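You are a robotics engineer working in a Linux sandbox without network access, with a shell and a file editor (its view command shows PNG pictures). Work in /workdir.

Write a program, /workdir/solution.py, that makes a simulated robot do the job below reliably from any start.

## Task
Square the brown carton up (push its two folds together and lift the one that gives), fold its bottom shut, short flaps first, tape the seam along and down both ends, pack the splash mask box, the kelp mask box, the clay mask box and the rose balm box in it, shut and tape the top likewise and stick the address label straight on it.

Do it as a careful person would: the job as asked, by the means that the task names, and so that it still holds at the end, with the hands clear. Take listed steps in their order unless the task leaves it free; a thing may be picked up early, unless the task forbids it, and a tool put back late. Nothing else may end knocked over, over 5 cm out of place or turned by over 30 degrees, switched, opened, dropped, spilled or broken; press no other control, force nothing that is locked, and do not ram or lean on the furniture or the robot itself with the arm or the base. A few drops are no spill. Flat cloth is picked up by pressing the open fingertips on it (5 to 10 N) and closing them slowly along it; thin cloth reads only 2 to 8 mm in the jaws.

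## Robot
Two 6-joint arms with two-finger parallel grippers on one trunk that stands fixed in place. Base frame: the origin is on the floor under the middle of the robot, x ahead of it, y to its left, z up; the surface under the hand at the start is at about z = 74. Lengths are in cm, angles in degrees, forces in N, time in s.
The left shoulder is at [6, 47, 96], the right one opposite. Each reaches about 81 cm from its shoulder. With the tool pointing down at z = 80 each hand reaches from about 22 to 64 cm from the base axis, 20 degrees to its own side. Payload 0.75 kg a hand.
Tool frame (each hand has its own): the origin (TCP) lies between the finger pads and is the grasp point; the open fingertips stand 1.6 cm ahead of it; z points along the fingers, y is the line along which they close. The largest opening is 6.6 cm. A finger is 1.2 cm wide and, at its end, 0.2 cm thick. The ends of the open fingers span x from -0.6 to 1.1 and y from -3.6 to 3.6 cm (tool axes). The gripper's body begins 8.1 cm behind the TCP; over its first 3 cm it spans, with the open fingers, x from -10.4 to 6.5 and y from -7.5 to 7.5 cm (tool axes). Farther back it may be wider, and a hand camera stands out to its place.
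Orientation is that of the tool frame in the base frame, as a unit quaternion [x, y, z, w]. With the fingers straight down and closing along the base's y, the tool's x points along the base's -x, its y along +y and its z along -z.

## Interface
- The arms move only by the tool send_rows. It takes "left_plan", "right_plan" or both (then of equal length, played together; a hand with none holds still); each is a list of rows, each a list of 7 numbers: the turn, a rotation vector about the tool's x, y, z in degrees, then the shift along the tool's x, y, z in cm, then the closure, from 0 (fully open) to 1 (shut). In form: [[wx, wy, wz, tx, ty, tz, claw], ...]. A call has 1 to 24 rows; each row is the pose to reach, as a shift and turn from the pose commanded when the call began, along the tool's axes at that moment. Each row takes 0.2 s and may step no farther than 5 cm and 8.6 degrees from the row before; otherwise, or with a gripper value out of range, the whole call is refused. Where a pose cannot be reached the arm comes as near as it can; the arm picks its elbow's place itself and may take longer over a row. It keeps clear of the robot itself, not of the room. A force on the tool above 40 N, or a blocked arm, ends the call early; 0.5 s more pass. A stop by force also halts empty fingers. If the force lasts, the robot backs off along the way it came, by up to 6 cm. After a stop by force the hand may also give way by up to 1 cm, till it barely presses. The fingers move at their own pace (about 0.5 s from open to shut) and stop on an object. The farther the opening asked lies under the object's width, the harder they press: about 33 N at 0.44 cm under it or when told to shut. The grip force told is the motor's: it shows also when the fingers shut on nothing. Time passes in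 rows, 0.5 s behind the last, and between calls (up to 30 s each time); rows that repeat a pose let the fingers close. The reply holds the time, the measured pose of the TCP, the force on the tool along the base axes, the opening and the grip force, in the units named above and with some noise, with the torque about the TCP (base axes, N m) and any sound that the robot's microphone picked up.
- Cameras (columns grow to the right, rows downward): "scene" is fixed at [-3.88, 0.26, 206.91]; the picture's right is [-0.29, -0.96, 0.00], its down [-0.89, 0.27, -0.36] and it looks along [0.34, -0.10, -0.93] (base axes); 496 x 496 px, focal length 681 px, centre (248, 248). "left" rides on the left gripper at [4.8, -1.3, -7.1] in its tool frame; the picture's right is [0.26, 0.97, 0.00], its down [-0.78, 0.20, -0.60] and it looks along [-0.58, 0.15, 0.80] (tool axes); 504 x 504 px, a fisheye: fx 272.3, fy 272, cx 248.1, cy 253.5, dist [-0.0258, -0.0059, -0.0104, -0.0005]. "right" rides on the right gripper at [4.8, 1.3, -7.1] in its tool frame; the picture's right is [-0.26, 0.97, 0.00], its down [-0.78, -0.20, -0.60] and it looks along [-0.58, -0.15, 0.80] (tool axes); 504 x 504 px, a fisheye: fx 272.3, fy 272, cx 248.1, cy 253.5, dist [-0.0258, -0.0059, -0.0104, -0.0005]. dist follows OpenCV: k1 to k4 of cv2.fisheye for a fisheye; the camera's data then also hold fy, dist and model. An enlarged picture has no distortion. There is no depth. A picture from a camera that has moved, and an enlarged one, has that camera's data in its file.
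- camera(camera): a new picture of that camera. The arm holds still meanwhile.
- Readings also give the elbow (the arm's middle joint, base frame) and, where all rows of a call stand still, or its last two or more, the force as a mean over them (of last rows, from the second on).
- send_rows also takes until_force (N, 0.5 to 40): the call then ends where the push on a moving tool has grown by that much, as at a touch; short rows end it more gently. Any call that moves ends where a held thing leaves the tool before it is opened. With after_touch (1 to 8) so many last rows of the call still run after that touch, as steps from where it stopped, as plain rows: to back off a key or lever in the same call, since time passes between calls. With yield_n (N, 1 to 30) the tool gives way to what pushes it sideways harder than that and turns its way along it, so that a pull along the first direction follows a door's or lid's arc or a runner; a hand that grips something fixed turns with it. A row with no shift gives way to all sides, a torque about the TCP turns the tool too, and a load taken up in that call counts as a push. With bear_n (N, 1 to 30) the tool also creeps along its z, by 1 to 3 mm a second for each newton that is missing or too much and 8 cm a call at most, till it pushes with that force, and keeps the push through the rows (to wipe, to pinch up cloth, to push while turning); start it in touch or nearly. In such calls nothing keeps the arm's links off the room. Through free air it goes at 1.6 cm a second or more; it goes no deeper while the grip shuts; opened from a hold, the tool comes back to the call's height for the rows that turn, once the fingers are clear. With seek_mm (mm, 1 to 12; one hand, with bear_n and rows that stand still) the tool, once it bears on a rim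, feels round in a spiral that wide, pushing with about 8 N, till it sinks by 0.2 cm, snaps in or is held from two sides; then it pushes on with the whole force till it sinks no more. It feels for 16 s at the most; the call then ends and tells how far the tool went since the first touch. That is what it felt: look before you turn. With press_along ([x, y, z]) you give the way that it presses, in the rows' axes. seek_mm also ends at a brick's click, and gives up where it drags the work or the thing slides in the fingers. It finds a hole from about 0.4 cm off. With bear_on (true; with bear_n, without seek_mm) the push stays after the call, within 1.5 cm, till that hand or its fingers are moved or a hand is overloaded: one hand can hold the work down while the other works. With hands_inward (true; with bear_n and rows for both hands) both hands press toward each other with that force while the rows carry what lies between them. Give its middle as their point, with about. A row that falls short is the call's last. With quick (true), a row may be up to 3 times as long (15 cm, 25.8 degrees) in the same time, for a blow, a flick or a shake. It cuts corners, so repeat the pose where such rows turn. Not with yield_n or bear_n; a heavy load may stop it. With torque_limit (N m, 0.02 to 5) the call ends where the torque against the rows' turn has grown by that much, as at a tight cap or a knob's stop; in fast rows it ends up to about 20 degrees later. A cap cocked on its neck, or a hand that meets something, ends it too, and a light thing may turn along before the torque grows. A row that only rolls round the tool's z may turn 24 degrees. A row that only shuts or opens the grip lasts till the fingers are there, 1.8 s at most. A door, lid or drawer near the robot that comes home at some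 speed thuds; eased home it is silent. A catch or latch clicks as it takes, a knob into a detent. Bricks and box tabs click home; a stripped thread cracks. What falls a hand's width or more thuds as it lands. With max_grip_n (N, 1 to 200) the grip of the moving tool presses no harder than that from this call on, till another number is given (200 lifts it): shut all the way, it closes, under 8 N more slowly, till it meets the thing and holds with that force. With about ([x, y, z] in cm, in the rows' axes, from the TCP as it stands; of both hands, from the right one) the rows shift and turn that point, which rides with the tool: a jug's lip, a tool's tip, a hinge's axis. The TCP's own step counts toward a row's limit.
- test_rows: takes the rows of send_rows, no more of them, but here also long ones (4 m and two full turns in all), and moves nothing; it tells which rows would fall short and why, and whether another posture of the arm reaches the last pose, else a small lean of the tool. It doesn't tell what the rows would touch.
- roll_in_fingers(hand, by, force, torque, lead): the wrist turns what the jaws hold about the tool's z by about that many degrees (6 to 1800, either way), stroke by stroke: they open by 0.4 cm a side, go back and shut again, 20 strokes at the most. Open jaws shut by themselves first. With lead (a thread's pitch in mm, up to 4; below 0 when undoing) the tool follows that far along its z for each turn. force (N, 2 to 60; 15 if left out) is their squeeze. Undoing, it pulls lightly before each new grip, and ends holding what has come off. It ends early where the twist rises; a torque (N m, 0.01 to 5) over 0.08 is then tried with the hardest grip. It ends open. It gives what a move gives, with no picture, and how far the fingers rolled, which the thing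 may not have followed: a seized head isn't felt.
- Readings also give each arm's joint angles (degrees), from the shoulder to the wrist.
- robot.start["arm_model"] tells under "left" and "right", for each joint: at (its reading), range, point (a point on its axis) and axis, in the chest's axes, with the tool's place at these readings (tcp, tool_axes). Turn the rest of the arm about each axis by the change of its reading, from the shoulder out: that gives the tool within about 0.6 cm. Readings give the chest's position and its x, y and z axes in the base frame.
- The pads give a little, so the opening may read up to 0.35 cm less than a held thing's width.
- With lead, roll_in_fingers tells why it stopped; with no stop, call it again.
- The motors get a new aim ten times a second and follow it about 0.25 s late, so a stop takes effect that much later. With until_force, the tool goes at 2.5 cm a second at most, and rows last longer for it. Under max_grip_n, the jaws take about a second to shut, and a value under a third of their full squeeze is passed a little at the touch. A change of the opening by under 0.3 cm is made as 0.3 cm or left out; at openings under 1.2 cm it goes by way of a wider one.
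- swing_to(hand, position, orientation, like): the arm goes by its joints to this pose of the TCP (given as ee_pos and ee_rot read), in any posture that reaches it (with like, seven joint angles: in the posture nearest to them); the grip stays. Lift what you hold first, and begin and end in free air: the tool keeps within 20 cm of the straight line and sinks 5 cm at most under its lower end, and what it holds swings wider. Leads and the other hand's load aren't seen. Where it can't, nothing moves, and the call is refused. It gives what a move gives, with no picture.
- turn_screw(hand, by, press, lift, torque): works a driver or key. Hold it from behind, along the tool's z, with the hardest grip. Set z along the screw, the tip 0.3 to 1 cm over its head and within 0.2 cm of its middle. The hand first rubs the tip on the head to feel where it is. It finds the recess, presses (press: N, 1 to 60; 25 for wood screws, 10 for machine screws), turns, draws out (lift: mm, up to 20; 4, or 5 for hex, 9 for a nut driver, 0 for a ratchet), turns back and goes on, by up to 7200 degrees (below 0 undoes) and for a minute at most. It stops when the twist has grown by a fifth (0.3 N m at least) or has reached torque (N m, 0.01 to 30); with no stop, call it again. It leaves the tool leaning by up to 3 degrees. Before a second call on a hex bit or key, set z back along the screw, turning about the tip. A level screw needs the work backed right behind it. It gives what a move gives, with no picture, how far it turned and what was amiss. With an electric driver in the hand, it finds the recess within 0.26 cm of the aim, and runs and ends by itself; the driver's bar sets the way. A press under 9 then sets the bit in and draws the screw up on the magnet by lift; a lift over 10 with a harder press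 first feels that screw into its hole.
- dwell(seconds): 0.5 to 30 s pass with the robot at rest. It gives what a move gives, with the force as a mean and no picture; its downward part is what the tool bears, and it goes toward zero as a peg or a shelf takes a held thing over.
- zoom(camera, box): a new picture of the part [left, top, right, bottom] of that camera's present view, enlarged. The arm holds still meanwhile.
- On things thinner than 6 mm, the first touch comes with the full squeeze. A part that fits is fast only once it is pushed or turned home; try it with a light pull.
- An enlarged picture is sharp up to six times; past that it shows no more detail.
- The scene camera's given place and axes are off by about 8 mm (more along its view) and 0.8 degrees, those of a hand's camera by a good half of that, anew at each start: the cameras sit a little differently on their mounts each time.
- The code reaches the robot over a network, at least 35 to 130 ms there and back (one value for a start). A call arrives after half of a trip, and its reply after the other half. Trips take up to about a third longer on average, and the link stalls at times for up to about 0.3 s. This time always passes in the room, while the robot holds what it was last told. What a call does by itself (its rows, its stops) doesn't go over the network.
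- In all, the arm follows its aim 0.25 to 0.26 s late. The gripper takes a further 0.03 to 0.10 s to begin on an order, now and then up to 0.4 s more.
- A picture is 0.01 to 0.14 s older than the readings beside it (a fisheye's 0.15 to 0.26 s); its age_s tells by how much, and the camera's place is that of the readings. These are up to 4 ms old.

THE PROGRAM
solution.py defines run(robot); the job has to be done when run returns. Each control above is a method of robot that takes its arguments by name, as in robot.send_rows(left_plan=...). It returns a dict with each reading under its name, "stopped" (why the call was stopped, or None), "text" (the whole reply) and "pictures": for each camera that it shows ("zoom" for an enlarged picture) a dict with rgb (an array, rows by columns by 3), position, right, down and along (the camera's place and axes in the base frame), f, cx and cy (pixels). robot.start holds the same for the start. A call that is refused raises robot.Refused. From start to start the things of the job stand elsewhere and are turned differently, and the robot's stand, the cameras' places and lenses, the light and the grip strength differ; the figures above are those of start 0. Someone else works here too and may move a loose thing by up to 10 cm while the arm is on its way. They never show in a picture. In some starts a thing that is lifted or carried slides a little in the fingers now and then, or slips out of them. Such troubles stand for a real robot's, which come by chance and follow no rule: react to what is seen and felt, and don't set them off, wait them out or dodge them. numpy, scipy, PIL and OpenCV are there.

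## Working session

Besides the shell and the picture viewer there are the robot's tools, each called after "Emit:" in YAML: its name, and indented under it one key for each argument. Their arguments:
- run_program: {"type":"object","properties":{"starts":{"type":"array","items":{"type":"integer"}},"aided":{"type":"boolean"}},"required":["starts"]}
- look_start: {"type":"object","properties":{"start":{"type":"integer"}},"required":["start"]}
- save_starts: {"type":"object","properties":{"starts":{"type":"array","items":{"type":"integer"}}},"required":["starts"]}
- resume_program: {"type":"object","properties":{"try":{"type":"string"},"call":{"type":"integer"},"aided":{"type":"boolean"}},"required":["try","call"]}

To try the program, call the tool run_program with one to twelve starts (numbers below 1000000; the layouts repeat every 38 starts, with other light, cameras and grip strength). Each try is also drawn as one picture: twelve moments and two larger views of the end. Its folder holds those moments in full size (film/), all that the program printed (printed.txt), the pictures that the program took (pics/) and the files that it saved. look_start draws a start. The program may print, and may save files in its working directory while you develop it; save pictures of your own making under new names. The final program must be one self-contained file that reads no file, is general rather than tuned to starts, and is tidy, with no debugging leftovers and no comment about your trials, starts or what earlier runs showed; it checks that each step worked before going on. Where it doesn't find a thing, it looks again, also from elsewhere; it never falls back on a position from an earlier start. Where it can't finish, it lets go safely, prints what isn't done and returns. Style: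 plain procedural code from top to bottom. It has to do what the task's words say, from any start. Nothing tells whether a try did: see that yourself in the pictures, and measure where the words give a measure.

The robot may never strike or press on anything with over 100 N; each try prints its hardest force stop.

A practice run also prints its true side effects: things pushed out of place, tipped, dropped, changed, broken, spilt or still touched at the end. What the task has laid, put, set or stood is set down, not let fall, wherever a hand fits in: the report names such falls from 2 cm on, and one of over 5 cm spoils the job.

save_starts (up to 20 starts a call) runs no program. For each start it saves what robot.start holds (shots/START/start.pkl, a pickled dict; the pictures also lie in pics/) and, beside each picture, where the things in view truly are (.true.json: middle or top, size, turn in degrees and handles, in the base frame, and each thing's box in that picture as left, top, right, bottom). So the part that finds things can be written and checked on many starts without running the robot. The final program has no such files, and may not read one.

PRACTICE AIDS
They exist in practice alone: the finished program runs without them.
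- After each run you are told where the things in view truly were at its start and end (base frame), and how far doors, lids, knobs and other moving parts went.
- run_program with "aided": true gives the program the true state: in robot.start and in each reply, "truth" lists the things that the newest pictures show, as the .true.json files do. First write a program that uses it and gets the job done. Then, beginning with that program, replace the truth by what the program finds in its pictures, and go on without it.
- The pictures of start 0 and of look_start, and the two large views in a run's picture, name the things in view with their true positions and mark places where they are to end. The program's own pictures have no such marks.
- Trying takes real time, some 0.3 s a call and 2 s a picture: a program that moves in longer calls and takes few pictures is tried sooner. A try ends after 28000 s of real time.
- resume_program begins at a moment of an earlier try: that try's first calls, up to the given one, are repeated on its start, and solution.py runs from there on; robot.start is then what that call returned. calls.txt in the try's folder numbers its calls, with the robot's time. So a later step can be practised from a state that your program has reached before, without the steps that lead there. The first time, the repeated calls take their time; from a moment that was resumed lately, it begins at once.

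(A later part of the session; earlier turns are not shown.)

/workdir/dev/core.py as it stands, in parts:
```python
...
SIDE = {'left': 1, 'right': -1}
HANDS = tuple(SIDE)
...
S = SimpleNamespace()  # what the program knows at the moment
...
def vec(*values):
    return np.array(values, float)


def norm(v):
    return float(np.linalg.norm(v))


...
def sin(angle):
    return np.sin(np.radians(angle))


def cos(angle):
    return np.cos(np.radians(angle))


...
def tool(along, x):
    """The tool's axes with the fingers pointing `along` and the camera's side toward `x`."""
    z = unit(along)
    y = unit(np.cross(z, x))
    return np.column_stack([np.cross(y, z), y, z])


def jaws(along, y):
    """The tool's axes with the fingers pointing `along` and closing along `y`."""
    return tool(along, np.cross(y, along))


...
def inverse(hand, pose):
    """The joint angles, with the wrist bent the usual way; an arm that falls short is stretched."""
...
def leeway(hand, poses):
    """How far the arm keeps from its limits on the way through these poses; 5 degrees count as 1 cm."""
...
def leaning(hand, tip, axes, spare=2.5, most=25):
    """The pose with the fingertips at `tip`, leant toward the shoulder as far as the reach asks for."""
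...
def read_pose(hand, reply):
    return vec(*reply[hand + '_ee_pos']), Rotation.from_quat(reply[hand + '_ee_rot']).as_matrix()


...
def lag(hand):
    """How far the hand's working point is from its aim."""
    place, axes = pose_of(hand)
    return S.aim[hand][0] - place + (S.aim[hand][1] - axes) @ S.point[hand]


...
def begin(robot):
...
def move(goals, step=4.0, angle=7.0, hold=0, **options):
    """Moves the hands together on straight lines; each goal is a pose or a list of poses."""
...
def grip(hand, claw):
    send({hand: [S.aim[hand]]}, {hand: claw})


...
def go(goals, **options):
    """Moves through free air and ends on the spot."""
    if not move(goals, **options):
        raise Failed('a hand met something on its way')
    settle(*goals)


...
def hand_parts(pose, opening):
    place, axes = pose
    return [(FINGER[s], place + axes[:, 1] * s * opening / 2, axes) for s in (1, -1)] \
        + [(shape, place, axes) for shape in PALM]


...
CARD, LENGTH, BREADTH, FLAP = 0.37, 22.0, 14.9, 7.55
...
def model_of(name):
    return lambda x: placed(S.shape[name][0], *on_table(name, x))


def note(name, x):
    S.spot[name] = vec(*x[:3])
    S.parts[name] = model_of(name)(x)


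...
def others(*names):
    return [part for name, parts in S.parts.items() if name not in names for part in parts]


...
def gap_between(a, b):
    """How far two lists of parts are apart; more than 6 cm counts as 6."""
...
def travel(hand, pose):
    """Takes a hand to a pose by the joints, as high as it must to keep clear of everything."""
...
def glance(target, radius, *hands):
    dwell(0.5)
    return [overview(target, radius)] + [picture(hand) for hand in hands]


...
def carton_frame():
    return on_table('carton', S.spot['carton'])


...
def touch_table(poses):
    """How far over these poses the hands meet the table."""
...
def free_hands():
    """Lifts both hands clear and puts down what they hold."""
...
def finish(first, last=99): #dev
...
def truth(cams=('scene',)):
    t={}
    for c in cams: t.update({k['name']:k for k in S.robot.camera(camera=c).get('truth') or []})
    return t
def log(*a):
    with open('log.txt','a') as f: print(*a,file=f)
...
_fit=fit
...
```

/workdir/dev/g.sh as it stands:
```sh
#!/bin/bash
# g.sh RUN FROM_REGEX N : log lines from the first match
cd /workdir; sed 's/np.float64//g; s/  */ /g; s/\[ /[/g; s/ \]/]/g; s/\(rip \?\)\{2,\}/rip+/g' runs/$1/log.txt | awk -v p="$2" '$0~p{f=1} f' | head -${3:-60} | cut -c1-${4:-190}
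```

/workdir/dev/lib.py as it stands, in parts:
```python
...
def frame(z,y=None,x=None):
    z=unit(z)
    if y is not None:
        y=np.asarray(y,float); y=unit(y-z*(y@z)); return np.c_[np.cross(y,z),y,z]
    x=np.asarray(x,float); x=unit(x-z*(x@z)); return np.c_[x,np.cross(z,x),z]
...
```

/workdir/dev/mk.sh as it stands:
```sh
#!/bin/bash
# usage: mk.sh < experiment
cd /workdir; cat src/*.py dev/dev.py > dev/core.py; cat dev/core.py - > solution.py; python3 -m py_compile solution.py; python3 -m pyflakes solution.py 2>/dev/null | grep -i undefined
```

```bash
cd /workdir; cat > dev/pics.py <<'E'
# pics.py RUN t0 t1 [cols] [size] [cams]: montage of the pictures taken between two times
import sys,glob,cv2,numpy as np,re,json,os
r='/workdir/runs/'+sys.argv[1];t0,t1=map(float,sys.argv[2:4]);cols=int(sys.argv[4]) if len(sys.argv)>4 else 3;size=int(sys.argv[5]) if len(sys.argv)>5 else 400;cams=sys.argv[6] if len(sys.argv)>6 else 'zlr'
calls=[l.split() for l in open(r+'/calls.txt')];fs=[]
files=sorted(glob.glob(r+'/pics/*.png'),key=lambda f:int(os.path.basename(f).split('_')[0]))
T={int(c[0]):float(c[1]) for c in calls}
for f in files:
    n,c=os.path.basename(f)[:-4].split('_')[:2]
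    if t0<=T.get(int(n),0)<=t1 and c[0] in cams: fs.append(f)
print([os.path.basename(f) for f in fs]);ims=[cv2.resize(cv2.imread(f),(size,size),interpolation=cv2.INTER_AREA) for f in fs][:24]
ims+=[np.zeros_like(ims[0])]*(-len(ims)%cols);cv2.imwrite('/workdir/view/a.png',np.vstack([np.hstack(ims[i:i+cols]) for i in range(0,len(ims),cols)]))
E
ls runs/100_start24/pics | tail -5; tail -3 runs/100_start24/calls.txt; python3 dev/pics.py 100_start24 704 707 3 500
```

```text
739_left.png
740_right.json
740_right.png
741_scene.json
741_scene.png
705 1123.7 s send_rows
706 1128.0 s send_rows
707 1131.4 s send_rows
[]Traceback (most recent call last):
  File "/workdir/dev/pics.py", line 11, in <module>
    ims+=[np.zeros_like(ims[0])]*(-len(ims)%cols);cv2.imwrite('/workdir/view/a.png',np.vstack([np.hstack(ims[i:i+cols]) for i in range(0,len(ims),cols)]))
                        ~~~^^^
IndexError: list index out of range
```

```bash
cd /workdir; cat runs/100_start24/pics/739_left.json | head -c 600; echo; ls runs/100_start24/pics | grep png | tr '\n' ' ' | sed 's/.png//g' | cut -c1-100; sed -n '1,12p' runs/100_start24/calls.txt | tr '\n' ';'; grep -c -E "camera|zoom" runs/100_start24/calls.txt; grep -c dwell runs/100_start24/calls.txt; grep -c zoom runs/100_start24/calls.txt
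```

```text
{"position": [22.84, 16.53, 111.99], "right": [0.8789, 0.4763, -0.0275], "down": [0.3318, -0.5688, 0.7526], "along": [0.3428, -0.6706, -0.6578], "f": 272.3, "cx": 248.1, "cy": 253.5, "fy": 272.0, "dist": [-0.0258, -0.0059, -0.0104, -0.0005], "model": "fisheye", "age_s": 0.195}
000_left 000_right 000_scene 002_scene 003_zoom 007_left 010_left 014_left 018_left 022_left 026_lef
1 4.2 s send_rows;2 4.3 s camera;3 4.5 s zoom;4 8.8 s send_rows;5 9.9 s dwell;6 10.0 s camera;7 12.9 s send_rows;8 14.0 s dwell;9 14.1 s camera;10 17.6 s send_rows;11 18.7 s dwell;12 18.9 s camera;168
63
26
```

```bash
cd /workdir; python3 - <<'E'
p='dev/pics.py';s=open(p).read()
s=s.replace("T={int(c[0]):float(c[1]) for c in calls}","files=files[3:];T=[float(c[1]) for c in calls if c[3] in('camera','zoom')][-len(files):]").replace("for f in files:\n","for f,t in zip(files,T):\n").replace("T.get(int(n),0)","t")
open(p,'w').write(s)
E
python3 dev/pics.py 100_start24 704 707 3 500
```

```text
['470_zoom.png', '471_left.png', '472_right.png']
```

View /workdir/view/a.png

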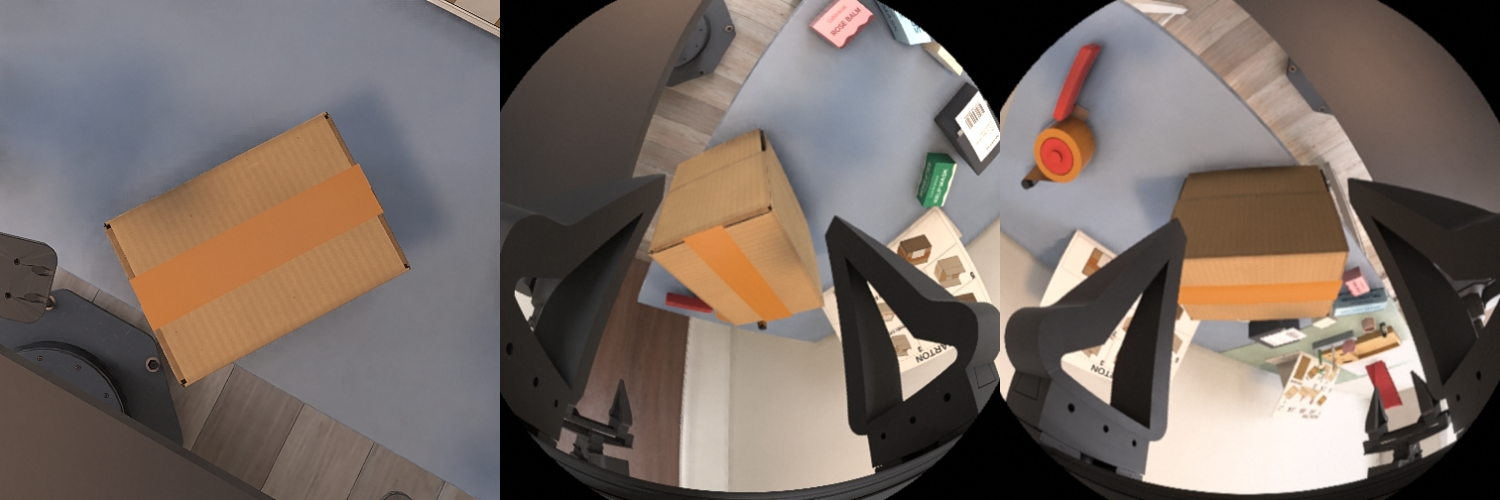

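```bash
cd /workdir; dev/g.sh 100_start0 "== 4" 14 150 | tail -10;  dev/g.sh 100_start0 "== 8" 22 150 | tail -10; dev/g.sh 100_start36 "== 4" 14 150 | tail -9; python3 dev/pics.py 100_start24 628 660 3 496 sr
```

```text
 720.0 C[34.3, -16.3, 87.2]y-31t90 fbf=90 kbf=90 kw=90 lbf=90 ltf=7 lw=90 rbf=91 rw=90
 gun fit [-0.79 -3.61 -0.19 0.12 -0.04 0.27] 0.69
16.4 0.7 -5 [16.5 -0.3 -0.5] L-5 ax [-1. 2.] mine [16.3 -0.3 -0.5] F [3. 3. -4.] w 2.18 
12.4 5.5 -5 [12.3 0.3 5.5] L-3 ax [1. -1.] mine [11.3 0.2 5.7] F [5. 0. -5.] w 2.21 rip+
-2.0 6.8 -5 [-2.4 -0.1 6.6] L-4 ax [0. 0.] mine [-2.7 -0.1 6.7] F [1. 2. 2.] w 2.18 iprip+
-11.3 6.8 44 [-12.1 -0.3 5.9] L46 ax [-0. -0.] mine [-12.2 -0.1 5.8] F [2. -2. -4.] w 2.18 iprip+
-12.4 0.7 48 [-12.6 -0.1 -0.1] L49 ax [-0. -0.] mine [-11.6 0.1 0.8] F [-6. -0. -3.] w 2.21 iprip+
 ! 770.8 {'heard': 'snap'}
-19.4 12.0 24 [-20.2 -0.5 11.] L24 ax [0. 1.] mine [-19. -0.2 11.3] F [2. -3. -5.] w 2.21 snap
heard rip+| rip+| rip+| rip+| snap
 gun fit [0.06 3.77 -0.3 0.26 0.17 0.41] 0.70
16.4 0.7 -5 [16. -0.5 -0.7] L-5 ax [-1. 2.] mine [15.9 -0.6 -0.7] F [3. 2. -4.] w 2.18 
12.4 5.5 -5 [11.7 0.4 6.] L-4 ax [2. -0.] mine [11.1 0.4 5.8] F [4. 0. -3.] w 2.21 rip+
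-2.0 6.8 -5 [-2.6 -0.5 6.6] L-5 ax [0. 1.] mine [-2.6 -0.2 6.5] F [2. 3. 2.] w 2.18 iprip+
-11.3 6.8 44 [-11.9 -0.6 6.1] L46 ax [-1. 1.] mine [-11.7 -0. 6.1] F [2. -3. -5.] w 2.18 iprip+
-12.4 0.7 48 [-12. -0.1 5.9] L61 ax [1. 2.] mine [-13. 1.7 4.2] F [-16. 2. 17.] w 2.34 
 ! 1621.1 {'heard': 'snap'}
-19.4 12.0 24 [-19.1 -1.4 11.4] L27 ax [-3. 3.] mine [-18.9 -0.7 10.9] F [-1. 1. -5.] w 2.18 snap
heard rip+| rip+| rip+| | snap
confirm 1659.2 gun True [45.53 -50.42 12.38] d [-0.4 0.18 0.3] 0.71
 gun fit [-1.03 6.92 -0.8 0.3 -0.03 0.07] 0.68
16.4 0.7 -5 [15.9 -0.4 -0.3] L-4 ax [-2. 2.] mine [16. -0.5 -0.9] F [3. 3. -3.] w 2.17 
12.4 5.5 -5 [11.9 0.3 6.5] L-2 ax [0. -1.] mine [11.1 0.3 6.2] F [1. -3. -4.] w 2.18 iprip+
-2.0 6.8 -5 [-2.7 -0.1 7.2] L-3 ax [1. -0.] mine [-2.6 -0.1 6.8] F [2. 2. 4.] w 2.17 iprip+
-11.3 6.8 44 [-12. -0.2 6.4] L48 ax [-0. -0.] mine [-11.9 0. 6.1] F [1. -3. -2.] w 2.18 iprip+
-12.4 0.7 48 [-12.6 -0.3 -0.2] L48 ax [-1. 1.] mine [-11.2 -0. 0.6] F [-4. 0. -3.] w 2.24 rip+
 ! 903.9 {'heard': 'snap'}
-19.4 12.0 24 [-20.3 -0.1 11.1] L25 ax [-1. -0.] mine [-19. -0.3 11.2] F [2. -4. -7.] w 2.22 snap
heard rip+| rip+| rip+| rip+| snap
['427_scene.png', '428_right.png', '436_scene.png', '437_right.png']
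```

View /workdir/view/a.png

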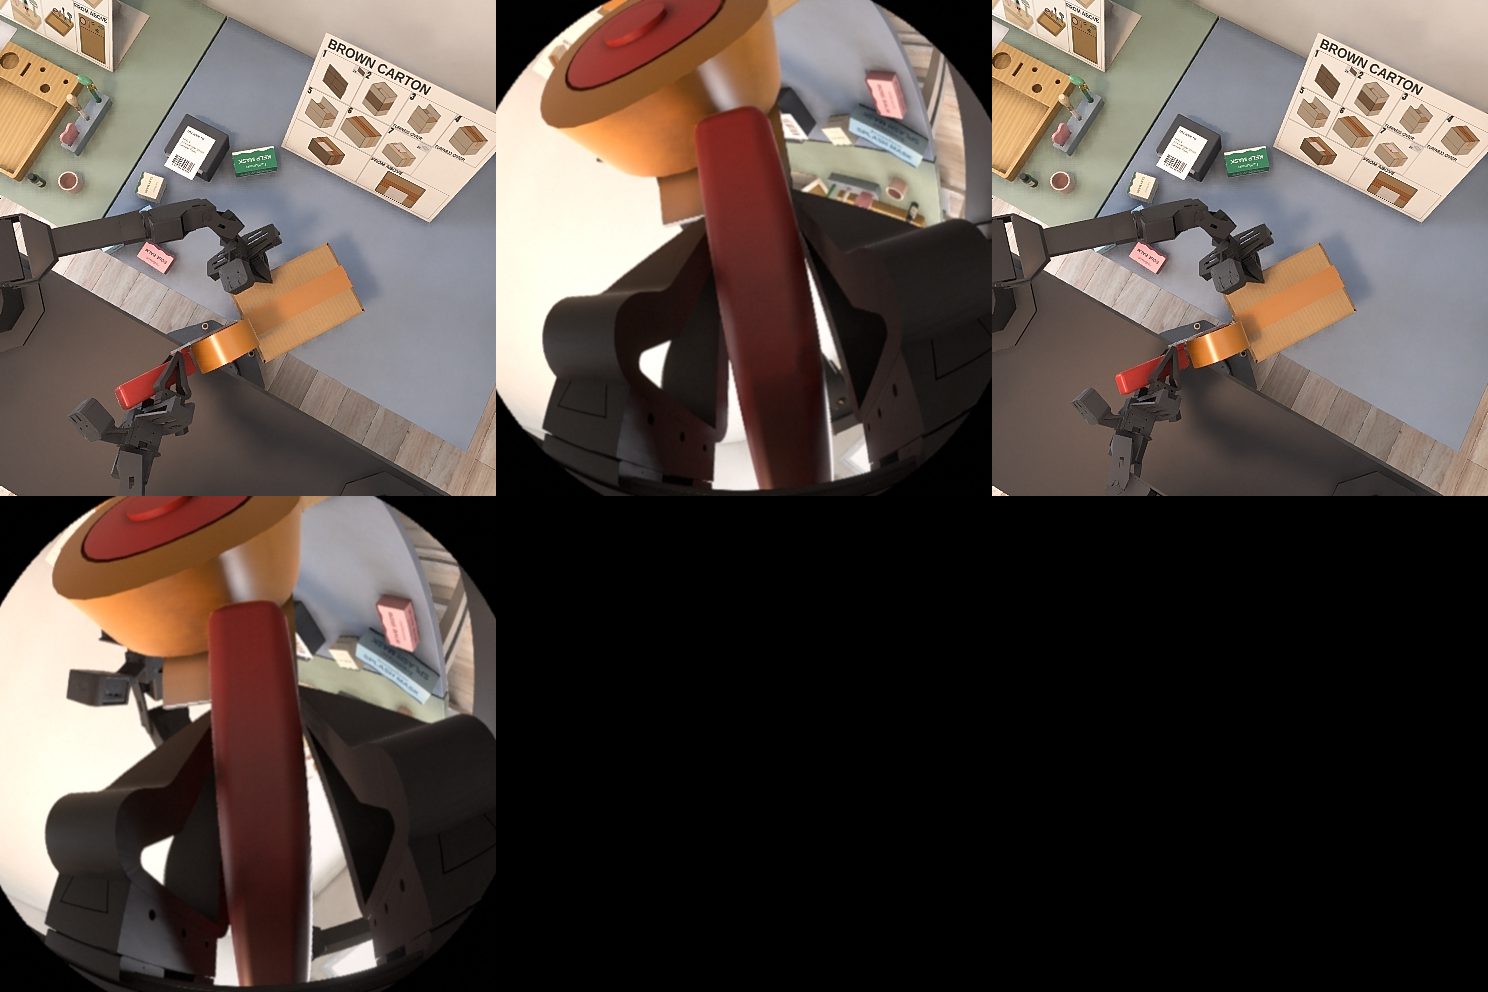

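```bash
cd /workdir; dev/g.sh 100_start36 "== 8" 24 170 | tail -18; echo; dev/g.sh 100_start13 "== 2" 48 170 | grep -v "^confirm.*\(splash\|clay\|rose\)"
```

```text
see 1879.8 [37.83 -9.99 -33.53] corner 90.4 [52. 91. 53. 87.] 0.64
 true 1879.8 C[33.6, -16.4, 79.7]y146t90 ftf=53 ktf=53 kw=90 ltf=87 lw=90 rtf=87 rw=90
confirm 1895.1 gun True [53.53 -61.86 11.86] d [0. 0. -0.28] 0.68
gripped t1902.9 r tip[46.48 -65.89 74.84] lag[0.19 -0.17 -0.09] r[0.2 0.1 0.2] push[0. 0. 0.] F[1.7 -1.3 0.7] w2.17 q[-36. 31. 117. 64. 25. 75.] 
 ! 1912.5 {'stopped': 'stopped in row 1 (right hand): the held thing left the tool; the commanded pose is now the measured one'}
holding t1928.0 l tip[32.42 -6.47 85.61] lag[-0.01 0.07 0.17] r[-0.2 -0.3 0.1] push[0. 0. -16.] F[4. -5.8 11.6] w6.57 q[70. 37. 76. -27. 44. 52.] 
 1928.0 C[33.5, -16.4, 79.7]y146t90 fbf=90 ftf=90 ktf=90 kw=90 ltf=90 lw=90 rtf=90 rw=90
 gun fit [2.83 -7.67 2.92 -0.78 -0.03 0.07] 0.18
TROUBLE the tape gun does not sit in the hand as it should 1929.2
find gun None 0.00
find gun None 0.00
TROUBLE freeing the gun is not to be seen 2021.8
see 2041.2 [37.65 -9.76 -33.91] corner 90.4 [53. 88. 53. 87.] 0.65
 true 2041.2 C[33.3, -16.2, 79.7]y146t90 ftf=53 ktf=53 kw=90 ltf=88 lw=90 rtf=88 rw=90
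find gun None 0.00
find gun None 0.00
TROUBLE the gun is not to be seen 2136.1
see 2162.0 [37.64 -9.76 -33.9] corner 90.4 [53. 88. 53. 88.] 0.65

== 2 square the carton up 196.3 cpu 48
squaring room -10.0
squaring spot [41.47 -7.31 -68.75] [45.61 0. -68.75]
shift splash mask box left [46.68 12.42 4.81] [35.61 36.79 180.] lasting
shift rose balm box left [35.98 22.37 115.03] [31.11 27.79 0.] lasting
confirm 272.1 carton True [41.24 -7.45 -68.7] d [-0.23 -0.14 0.05] 0.54
dragged t280.4 r tip[49.15 -7.4 75.4] lag[-0.81 0.41 -0.36] r[-0.1 -0.2 -1.] push[1.5 2.6 -7.] F[-5. -6.1 9.6] w6.6 q[42. 64. 39. -0. 77. 22.] 
see 291.8 [45.44 -1.03 -67.16] corner 1.6 [0. 0. 0. 0.] 0.52
 true 291.8 C[45.3, -0.9, 74.2]y-67t0 kw=178 lw=2
squaring room 1.0
confirm 299.8 carton True [45.73 -0.9 -67.21] d [0.29 0.13 -0.05] 0.54
level [-0.08 -0.] out [-0.73 -0.23]
2 t312.2 l tip[41.49 9.45 74.42] lag[-0.1 -0.01 0.1] r[-0.4 -0.2 0.1] push[7. -16.6 0.] F[-5.2 14.8 -0.2] w0.0 q[43. 38. 99. 26. 23. -47.] 
 t312.2 r tip[55.93 -25.4 74.86] lag[0.11 -0.03 0.04] r[0.6 0.7 0.2] push[-7. 16.6 -0.2] F[4.8 -17.9 0.1] w0.0 q[13. 57. 59. 28. 71. -110.] 
 312.2 C[45.5, -1.0, 74.2]y-67t0 kw=177 lw=3 rw=3
 ! 315.4 {'stopped': 'stopped in row 2 (right hand): the arm was blocked (hand on something outside); the commanded pose is now the measured one'}
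10 t315.4 l tip[41.39 9.44 74.44] lag[0. 0. 0.] r[0. 0. 0.] push[0. 0. 0.] F[-0.9 0.8 0.1] w0.0 q[43. 38. 99. 27. 23. -47.] stopped in row 2 (right hand):
 t315.4 r tip[55.91 -25.34 76.95] lag[0. 0. 0.] r[0. 0. 0.] push[0. 0. 0.] F[-1.4 -1.3 -0.2] w0.0 q[13. 54. 60. 28. 73. -109.] stopped in row 2 (right hand):
 315.4 C[45.5, -1.0, 74.6]y-67t2 kw=175 lw=5 rw=5
see 327.8 [46.05 -0.95 -67.29] corner 1.7 [0. 0. 0. 0.] 0.52
 true 327.8 C[45.4, -1.0, 74.2]y-67t0 kw=178 lw=2
squaring room 1.0
confirm 340.9 carton True [45.89 -1.01 -67.32] d [-0.16 -0.06 -0.03] 0.54
level [-0.07 0.] out [-0.57 -0.38]
2 t355.6 l tip[41.3 7.78 75.58] lag[0.2 1.72 -1.05] r[-1.7 -1.9 -0.4] push[6.9 -16.6 0.] F[-0.3 0.9 -1.4] w0.0 q[44. 37. 98. 25. 22. -45.] 
 t355.6 r tip[53.19 -18.46 76.1] lag[2.9 -6.96 -1.19] r[3.9 1.3 5.1] push[-6.9 16.6 -0.2] F[2.1 0.6 0.3] w0.0 q[20. 56. 59. 32. 72. -110.] 
 355.6 C[45.6, -1.1, 74.2]y-68t0 kw=178 lw=2 rw=2
14 t360.0 l tip[41.44 7.56 75.8] lag[0.06 1.93 -1.27] r[-2.2 -2.3 -0.4] push[5.4 -12.9 0.] F[1.2 -0.2 -1.2] w0.0 q[44. 37. 98. 26. 22. -46.] 
 t360.0 r tip[52.66 -18.93 78.2] lag[3.26 -6.09 -0.21] r[2.9 2.4 5.] push[-5.4 12.9 -1.3] F[1.6 0.2 -1.7] w0.0 q[20. 53. 60. 30. 74. -108.] 
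 360.0 C[45.6, -1.1, 74.2]y-68t0 kw=178 lw=2 rw=2
86 t368.2 l tip[41.56 9.05 75.08] lag[-0.06 0.45 -0.29] r[-1. -0.6 -0.2] push[1.3 -3.2 0.] F[-0.3 -0.7 1.2] w0.0 q[38. 38. 113. 122. 25. -146.] 
 t368.2 r tip[49.86 -11.57 89.12] lag[0.89 -1.08 0.13] r[0.1 0.1 1.1] push[-1.3 3.2 -2.] F[-1.9 -1.5 -1.] w0.0 q[29. 44. 55. 27. 79. -89.] 
 368.2 C[45.6, -1.1, 74.2]y-68t0 kw=178 lw=2 rw=2
 t375.7 r tip[46.58 -2.64 84.6] lag[-0.22 0.5 0.5] r[-1.2 -0.1 -0.2] push[0. 0. -4.] F[-3.9 -3.7 -0.1] w0.0 q[39. 53. 47. 25. 74. -79.] 
 375.7 C[45.6, -1.1, 74.2]y-68t0 kw=178 lw=2 rw=2
see 411.5 [46.13 -1.06 -67.74] corner 1.8 [0. 0. 0. 0.] 0.53
 true 411.5 C[45.6, -1.1, 74.2]y-68t0 kw=178 lw=2
squaring room 0.8
confirm 424.8 carton True [46.01 -1.11 -67.82] d [-0.12 -0.05 -0.08] 0.54
level [-0.06 0.02] out [-0.74 -0.26]
2 t439.5 l tip[41.96 9.24 74.41] lag[-0.18 0.03 0.13] r[-0.3 -0.1 0.5] push[6.8 -16.7 0.] F[-4.4 15.1 2.7] w0.0 q[42. 39. 97. 25. 24. -47.] 
 t439.5 r tip[56.18 -25.73 75.09] lag[-0.13 0.01 -0.16] r[0.4 -0.1 -0.2] push[-6.8 16.7 -0.2] F[5.5 -17.5 -0.9] w0.0 q[13. 56. 60. 28. 70. -110.] 
 439.5 C[45.7, -1.3, 74.2]y-68t0 kw=177 lw=3 rw=3
 ! 442.9 {'stopped': 'stopped in row 2 (right hand): the arm was blocked (hand on something outside); the commanded pose is now the measured one'}
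```

```bash
cd /workdir; for r in 24 0 36; do dev/g.sh 100_start$r "== 2" 200 150 | awk '/== 3/{exit} 1' | grep -E "^(level|2 t| t|14 t| !|dragged|see|squaring s| [0-9.]+ C)" | head -14; echo; done;  dev/g.sh 100_start13 "== 2" 400 150 | grep -E "^(level| !|see| [0-9.]+ C)" | tail -n +18 | head -24; python3 dev/pics.py 100_start36 1900 1975 4 370
```

```text
level [0.06 -0.07] out [-0.4 -0.58]
2 t258.1 l tip[46.16 8.02 74.21] lag[-0.22 0.03 0.02] r[-0.4 -0. 0.8] push[-0.1 -18. 0.] F[2.2 14.4 -0.9] w0.0 q[37. 48. 79. 29. 42. -73.] 
 t258.1 r tip[45.7 -29.65 74.25] lag[-0. -0.11 0.15] r[0.5 0.2 -0.7] push[0.1 18. -0.1] F[2.6 -15.2 1.2] w0.0 q[11. 35. 107. 42. 40. -111.] 
 258.1 C[46.2, -3.1, 74.3]y-90t1 kw=178 lw=2 rw=2
14 t262.7 l tip[46.02 8. 74.24] lag[-0.08 0.05 -0.01] r[-0.6 0.1 0.7] push[-0.1 -13.9 0.] F[1.5 9.9 -2.6] w0.0 q[37. 47. 79. 30. 42. -73.] 
 t262.7 r tip[45.5 -29.3 77.46] lag[0.19 -0.03 0.03] r[0.3 0.6 -1.2] push[0.1 13.9 -1.2] F[0.3 -12.8 -1.7] w0.0 q[12. 30. 108. 39. 44. -105.] 
 262.7 C[46.0, -3.2, 74.3]y-90t1 kw=166 lw=14 rw=14
 t271.2 r tip[45.72 -15.85 88.93] lag[0.06 -0.06 -0.18] r[-0.2 -0.3 -0.] push[0. 3.5 -2.] F[-0.3 -3.3 5.] w0.0 q[29. 24. 90. 27. 55. -74.] 
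 271.2 C[45.8, -3.2, 74.5]y-90t2 kw=92 lw=88 rw=88
 t278.9 r tip[45.9 -5.2 83.56] lag[-0.04 0.68 1.04] r[-1.5 -0.1 0.2] push[0. 0. -4.] F[-2.8 -2.1 1.6] w0.0 q[40. 41. 72. 23. 53. -62.] 
 278.9 C[45.8, -2.7, 74.2]y-89t0 kw=45 lw=135 rw=135
see 313.6 [45.49 -2.66 -89.72] corner 92.8 [0. 0. 0. 0.] 0.55
 true 313.6 C[45.8, -2.4, 74.2]y-89t0 kw=88 lw=92 rw=92

squaring spot [37.67 -19.63 -78.21] [42.28 -6. -78.21]
dragged t342.5 r tip[44.26 -13.82 75.64] lag[-0.45 0.48 -0.46] r[-0.1 -0.4 -0.7] push[1. 2.8 -7.] F[-3.2 -5.7 12.6] w6.6 q[41. 45. 77. -0. 58. 30.] 
see 354.2 [41.84 -6.56 -78.07] corner 1.9 [0. 0. 0. 0.] 0.57
 true 354.2 C[42.0, -6.6, 74.2]y-78t0 kw=178 lw=2
level [-0.02 0.05] out [-0.61 -0.36]
2 t378.1 l tip[39.96 4.58 74.61] lag[-0.32 -0.03 0.11] r[-0.2 0. 0.6] push[3.7 -17.6 0.] F[0.2 12.2 -2.1] w0.0 q[47. 42. 90. 26. 30. -51.] 
 t378.1 r tip[46.96 -32.48 74.89] lag[0.37 -0.01 0.2] r[0.2 0.7 -0.] push[-3.7 17.6 -0.2] F[2.5 -17.6 -0.5] w0.0 q[7. 37. 100. 34. 51. -118.] 
 378.1 C[42.3, -6.5, 74.2]y-80t0 kw=178 lw=2 rw=2
14 t382.6 l tip[39.91 4.59 74.62] lag[-0.27 -0.04 0.11] r[-0.4 0. 0.3] push[2.8 -13.7 0.] F[-0.9 10.8 -2.9] w0.0 q[47. 42. 90. 26. 29. -52.] 
 t382.6 r tip[46.95 -32.02 78.13] lag[0.29 -0.04 0.05] r[0.7 0.9 -0.6] push[-2.8 13.7 -1.3] F[2.7 -13.1 -0.3] w0.0 q[7. 33. 100. 33. 55. -115.] 
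 382.6 C[42.3, -6.5, 74.2]y-79t0 kw=166 lw=14 rw=14
 t390.8 r tip[44.52 -18.61 89.66] lag[-0.01 -0.31 -0.22] r[0.1 -0.5 0.2] push[-0.7 3.4 -2.] F[-1.7 -2.7 4.3] w0.0 q[26. 23. 91. 28. 62. -89.] 
 390.8 C[41.9, -6.7, 74.6]y-78t2 kw=91 lw=89 rw=89
 t398.5 r tip[42.97 -8.9 85.55] lag[-0.78 1.13 -0.26] r[-1.1 -0.7 -0.6] push[0. 0. -4.] F[-5.2 -9.5 12.4] w0.0 q[37. 33. 82. 27. 56. -77.] 

squaring spot [46.4 -23.22 -89.65] [43.18 -20. -89.65]
 ! 298.3 {'stopped': 'stopped in row 3 (right hand): the held thing left the tool; the commanded pose is now the measured one'}
dragged t403.2 r tip[43.35 -27.61 75.13] lag[-0.13 0.11 -0.42] r[0.3 -0.5 -0.4] push[-2.1 2.1 -7.] F[4.1 -2. 7.5] w6.6 q[27. 32. 103. 0. 44. 27.] 
see 415.8 [43.74 -20.07 -90.68] corner 2.8 [0. 0. 0. 0.] 0.58
 true 415.8 C[43.7, -20.1, 74.2]y-91t0 kw=178 lw=2
level [-0.08 -0.16] out [-0.29 -0.49]
2 t437.8 l tip[39.08 -11.97 75.07] lag[4.81 3.52 -0.88] r[-2.4 0.9 -4.] push[-0.2 -18. 0.] F[-0.5 -0.1 0.7] w0.0 q[56. 65. 43. 22. 47. -50.] 
 t437.8 r tip[43.53 -43.24 74.98] lag[-0.09 -3.22 -0.56] r[1.8 0. 3.3] push[0.2 18. -0.1] F[2.4 -0.9 0.8] w0.0 q[-9. 32. 112. 37. 49. -130.] 
 437.8 C[42.4, -17.3, 74.2]y-88t0 kw=178 lw=2 rw=2
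14 t442.1 l tip[40.01 -11.56 75.14] lag[3.88 3.11 -0.95] r[-2.6 0.6 -3.3] push[-0.2 -13.9 0.] F[3.6 -3.3 -1.6] w0.0 q[55. 65. 44. 22. 46. -50.] 
 t442.1 r tip[42.67 -42.59 77.51] lag[0.77 -3.43 -0.01] r[2. 1.7 3.4] push[0.1 13.9 -1.2] F[0.8 0.5 -1.2] w0.0 q[-8. 27. 113. 35. 52. -126.] 
 442.1 C[42.5, -17.2, 74.2]y-88t0 kw=178 lw=2 rw=2
 t450.1 r tip[43.31 -32.12 88.7] lag[0.29 -0.49 0.06] r[-0.2 -0.5 1.1] push[0. 3.5 -2.] F[-0.4 -0.4 -1.] w0.0 q[9. 12. 110. 30. 58. -98.] 
 450.1 C[42.7, -17.1, 74.2]y-89t0 kw=178 lw=2 rw=2

level [-0.05 0.01] out [-0.68 -0.3]
 482.7 C[45.6, -1.4, 74.2]y-68t0 kw=176 lw=4 rw=4
 ! 486.2 {'stopped': 'stopped in row 2 (right hand): the arm was blocked (hand on something outside); the commanded pose is now the measured one'}
 486.2 C[45.6, -1.5, 74.8]y-68t3 kw=175 lw=5 rw=5
see 498.4 [46.18 -1.38 -68.45] corner 1.6 [0. 0. 0. 0.] 0.52
level [-0.05 0.02] out [-0.84 -0.48]
 525.7 C[45.4, -1.8, 74.2]y-67t0 kw=178 lw=2 rw=2
 530.0 C[45.4, -1.8, 74.2]y-67t0 kw=178 lw=2 rw=2
 538.1 C[45.4, -1.9, 74.2]y-67t0 kw=178 lw=2 rw=2
 545.5 C[45.4, -1.9, 74.2]y-67t0 kw=178 lw=2 rw=2
see 581.6 [45.48 -2.01 -67.] corner 1.5 [0. 0. 0. 0.] 0.52
level [-0.07 0.02] out [-0.59 -0.37]
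 608.1 C[45.5, -1.7, 74.2]y-67t0 kw=178 lw=2 rw=2
 ! 611.5 {'stopped': 'stopped in row 2 (right hand): the arm was blocked (hand on something outside); the commanded pose is now the measured one'}
 611.5 C[45.6, -1.8, 74.7]y-67t2 kw=175 lw=5 rw=5
see 623.8 [46.12 -1.73 -67.21] corner 1.7 [0. 0. 0. 0.] 0.52
level [-0.09 0.02] out [-0.74 -0.21]
 650.6 C[45.8, -2.7, 74.2]y-67t0 kw=178 lw=2 rw=2
 654.8 C[45.8, -2.7, 74.2]y-67t0 kw=178 lw=2 rw=2
 663.0 C[45.8, -2.7, 74.2]y-67t0 kw=178 lw=2 rw=2
 670.4 C[45.8, -2.7, 74.2]y-67t0 kw=178 lw=2 rw=2
see 706.4 [45.91 -2.84 -66.79] corner 1.5 [0. 0. 0. 0.] 0.53
level [-0.08 0.03] out [-0.61 -0.34]
 733.4 C[45.9, -2.7, 74.2]y-67t0 kw=174 lw=6 rw=6
['1288_zoom.png', '1289_left.png', '1290_right.png', '1299_zoom.png', '1302_right.png', '1305_right.png', '1309_zoom.png', '1312_left.png', '1315_left.png']
```

View /workdir/view/a.png

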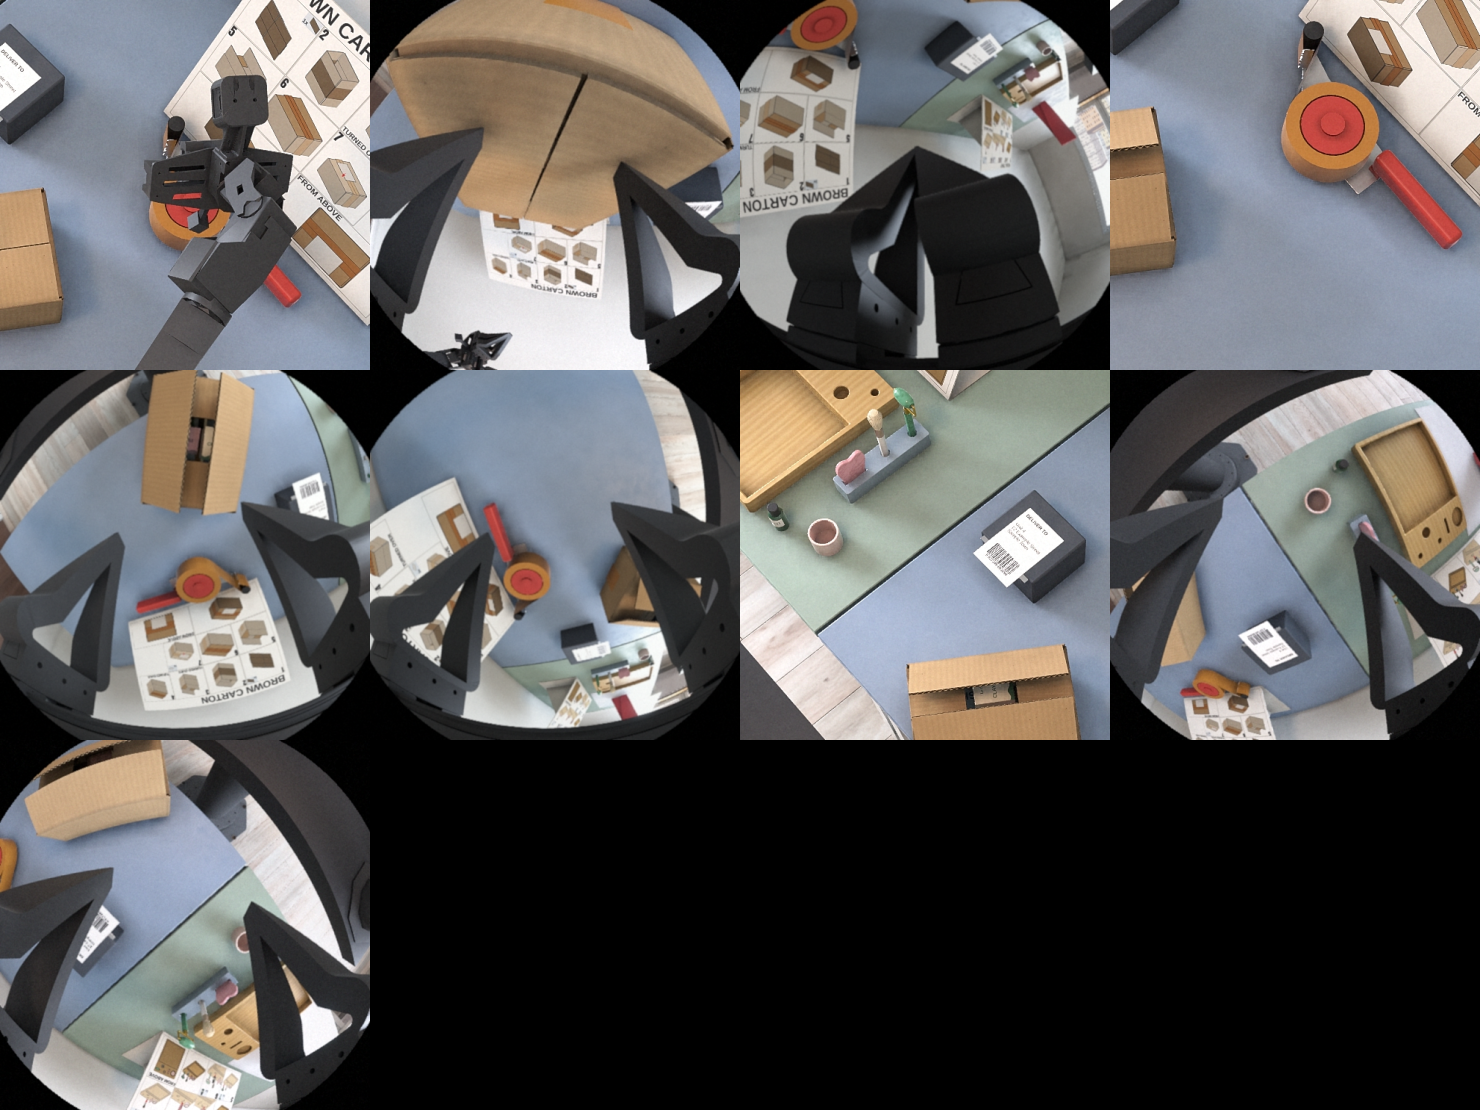

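```bash
cd /workdir; dev/g.sh 100_start36 "298.3" 8 150; dev/mk.sh <<'E'
def xpose(frame, hand, corner, out, up, P):
    s=SIDE[hand];pitch,lift,yside=P[hand]
    along = s * cos(pitch) * X - sin(pitch) * Z
    tip = -LENGTH / 2 * X if hand == 'left' else LENGTH / 2 * X + BREADTH * vec(cos(corner), 0, sin(corner) - sin(2))
    half=0.3 if yside else 0.85
    tip = tip - s * (half+0.1 + out) * X + (half * cos(pitch) + up + lift) * Z
    opts=[jaws(along,X),jaws(along,-X)] if yside else [tool(along,-s*X)]
    poses=[leaning(hand, frame[0] + frame[1] @ tip, frame[1] @ a, spare=1.5,most=12) for a in opts]
    return min(poses,key=lambda p:abs(inverse(hand,p)[5]))
def ang():
    t=truth();c=t.get('brown carton');w=[v for n,v in t.items() if n.endswith('wall')]
    a=w[0]['now'] if w else -1
    return 'o%.0f/t%s'%(min(a,180-a),c['tilt'] if c else '?')
def dev():
    return ' '.join('%.1fcm/%.1fd'%(norm(S.order[h][0]-read_pose(h,S.reply)[0]),np.abs(inverse(h,S.order[h])-inverse(h,read_pose(h,S.reply))).max()) for h in HANDS)
def trial(L,R,dl,dr,F):
    P={'left':L,'right':R};tag=f'L{L} R{R} d{dl},{dr} F{F}:'.replace(' ','').replace('R',' R').replace('d',' d').replace('F',' F')
    fp=lambda h,c,o=0,u=0:xpose(carton_frame(),h,c,o,u,P)
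    if min(leeway(h,[fp(h,2,2,9),fp(h,2,1.5),fp(h,14)]) for h in HANDS)<0.2 or min(gap_between(hand_parts(fp(h,2,1.5),0),others('carton')) for h in HANDS)<-0.3: return log(tag,'skip')
    for h in HANDS: grip(h,1);travel(h,fp(h,2,2,9))
    x,sup=_fit(model_of('carton'),S.spot['carton'],(1.5,1.5,4),glance(carton_frame()[0],28,*HANDS),others('carton'));note('carton',x)
    o=[ang()];u=carton_frame()[1][:,0]
    level=touch_table({h:fp(h,2,1.5,-P[h][1]) for h in HANDS})
    go({h:fp(h,2,1.2,level[h]) for h in HANDS},step=.4)
    move({h:fp(h,2,-1,level[h]) for h in HANDS},step=.3,hold=1,pushes={'left':-dl/2*Z,'right':-dr*Z})
    out={h:-1+SIDE[h]*lag(h)@u for h in HANDS};o.append('out%.1f,%.1f'%tuple(out.values()))
    for c in (2,4,7,10,14):
        goals={h:fp(h,c,out[h],level[h]) for h in HANDS}
        ok=move(goals,step=.5,hold=3 if c==2 else 0,pushes={'left':F*u-dl*Z,'right':-F*u-dr*Z*(c==2)})
        if not ok: o.append(f'STOP{c}');break
        d=dev()
        if c==2: o.append('dz%.1f,%.1f'%(-lag('left')[2],-lag('right')[2]))
        over=[h[0] for h in HANDS if -SIDE[h]*lag(h)@u>1.2 and -lag(h)[2]>.35 or norm(lag(h))>2.5]
        if c in(2,7,14) or over: o.append(f'{c}:'+ang())
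        if over: o.append('OVER'+''.join(over));break
    o.append(d if 'd' in dir() else '')
    move({h:fp(h,2,out[h],level[h]+.3) for h in HANDS},step=.6,hold=1,pushes={h:0*Z for h in HANDS})
    move({h:[fp(h,2,1.5,level[h]+.6),fp(h,2,2,9)] for h in HANDS},step=2)
    log('T',tag,*o)
def lift_fold():
    A,B,C,D=(66,.12,0),(78,.05,0),(72,.05,1),(66,.05,0)
    a,b,c,d,e=(64,.4,0),(64,.1,0),(76,.3,0),(72,.4,1),(64,.4,1)
    for t in [(D,b,5,2,10),(D,b,5,2,13),(B,c,5,0,10),(B,c,5,0,13),(C,d,4,0,10),(C,d,4,0,13),(C,e,4,0,13),(D,a,5,0,13),(A,a,0,0,16),(D,b,5,2,16),(B,c,5,0,16),(C,d,4,0,16),(C,b,4,2,16),(D,b,7,2,19),(C,d,4,0,19)]:
        try: trial(*t)
        except Failed as e: log('T',t,'failed',e);free_hands()
    raise KeyboardInterrupt
def run(robot):
    begin(robot)
    try: finish(0)
    except KeyboardInterrupt: pass
E
```

```text
 ! 298.3 {'stopped': 'stopped in row 3 (right hand): the held thing left the tool; the commanded pose is now the measured one'}
LOST t298.3 r tip[45.56 1.8 82.78] lag[0. 0. 0.] r[0. 0. 0.] push[0. 0. 0.] F[1.4 0.8 -1.3] w0.0 q[52. 54. 46. -3. 66. -169.] stopped in row 3 (right 
find clay mask box [45.42 1.74 40.31] 0.70
shift clay mask box right [45.42 1.74 40.31] [30.68 -59.22 60.] lasting
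confirm 335.8 clay m True [45.36 1.83 40.29] d [-0.05 0.08 -0.03] 0.65
confirm 357.7 clay m True [30.41 -59.02 59.51] d [-0.26 0.2 -0.49] 0.63
shift rose balm box left [33.58 15.59 120.63] [30.68 21.78 270.] lasting
confirm 368.6 rose b True [33.61 15.58 120.32] d [0.03 -0.01 -0.31] 0.70
```

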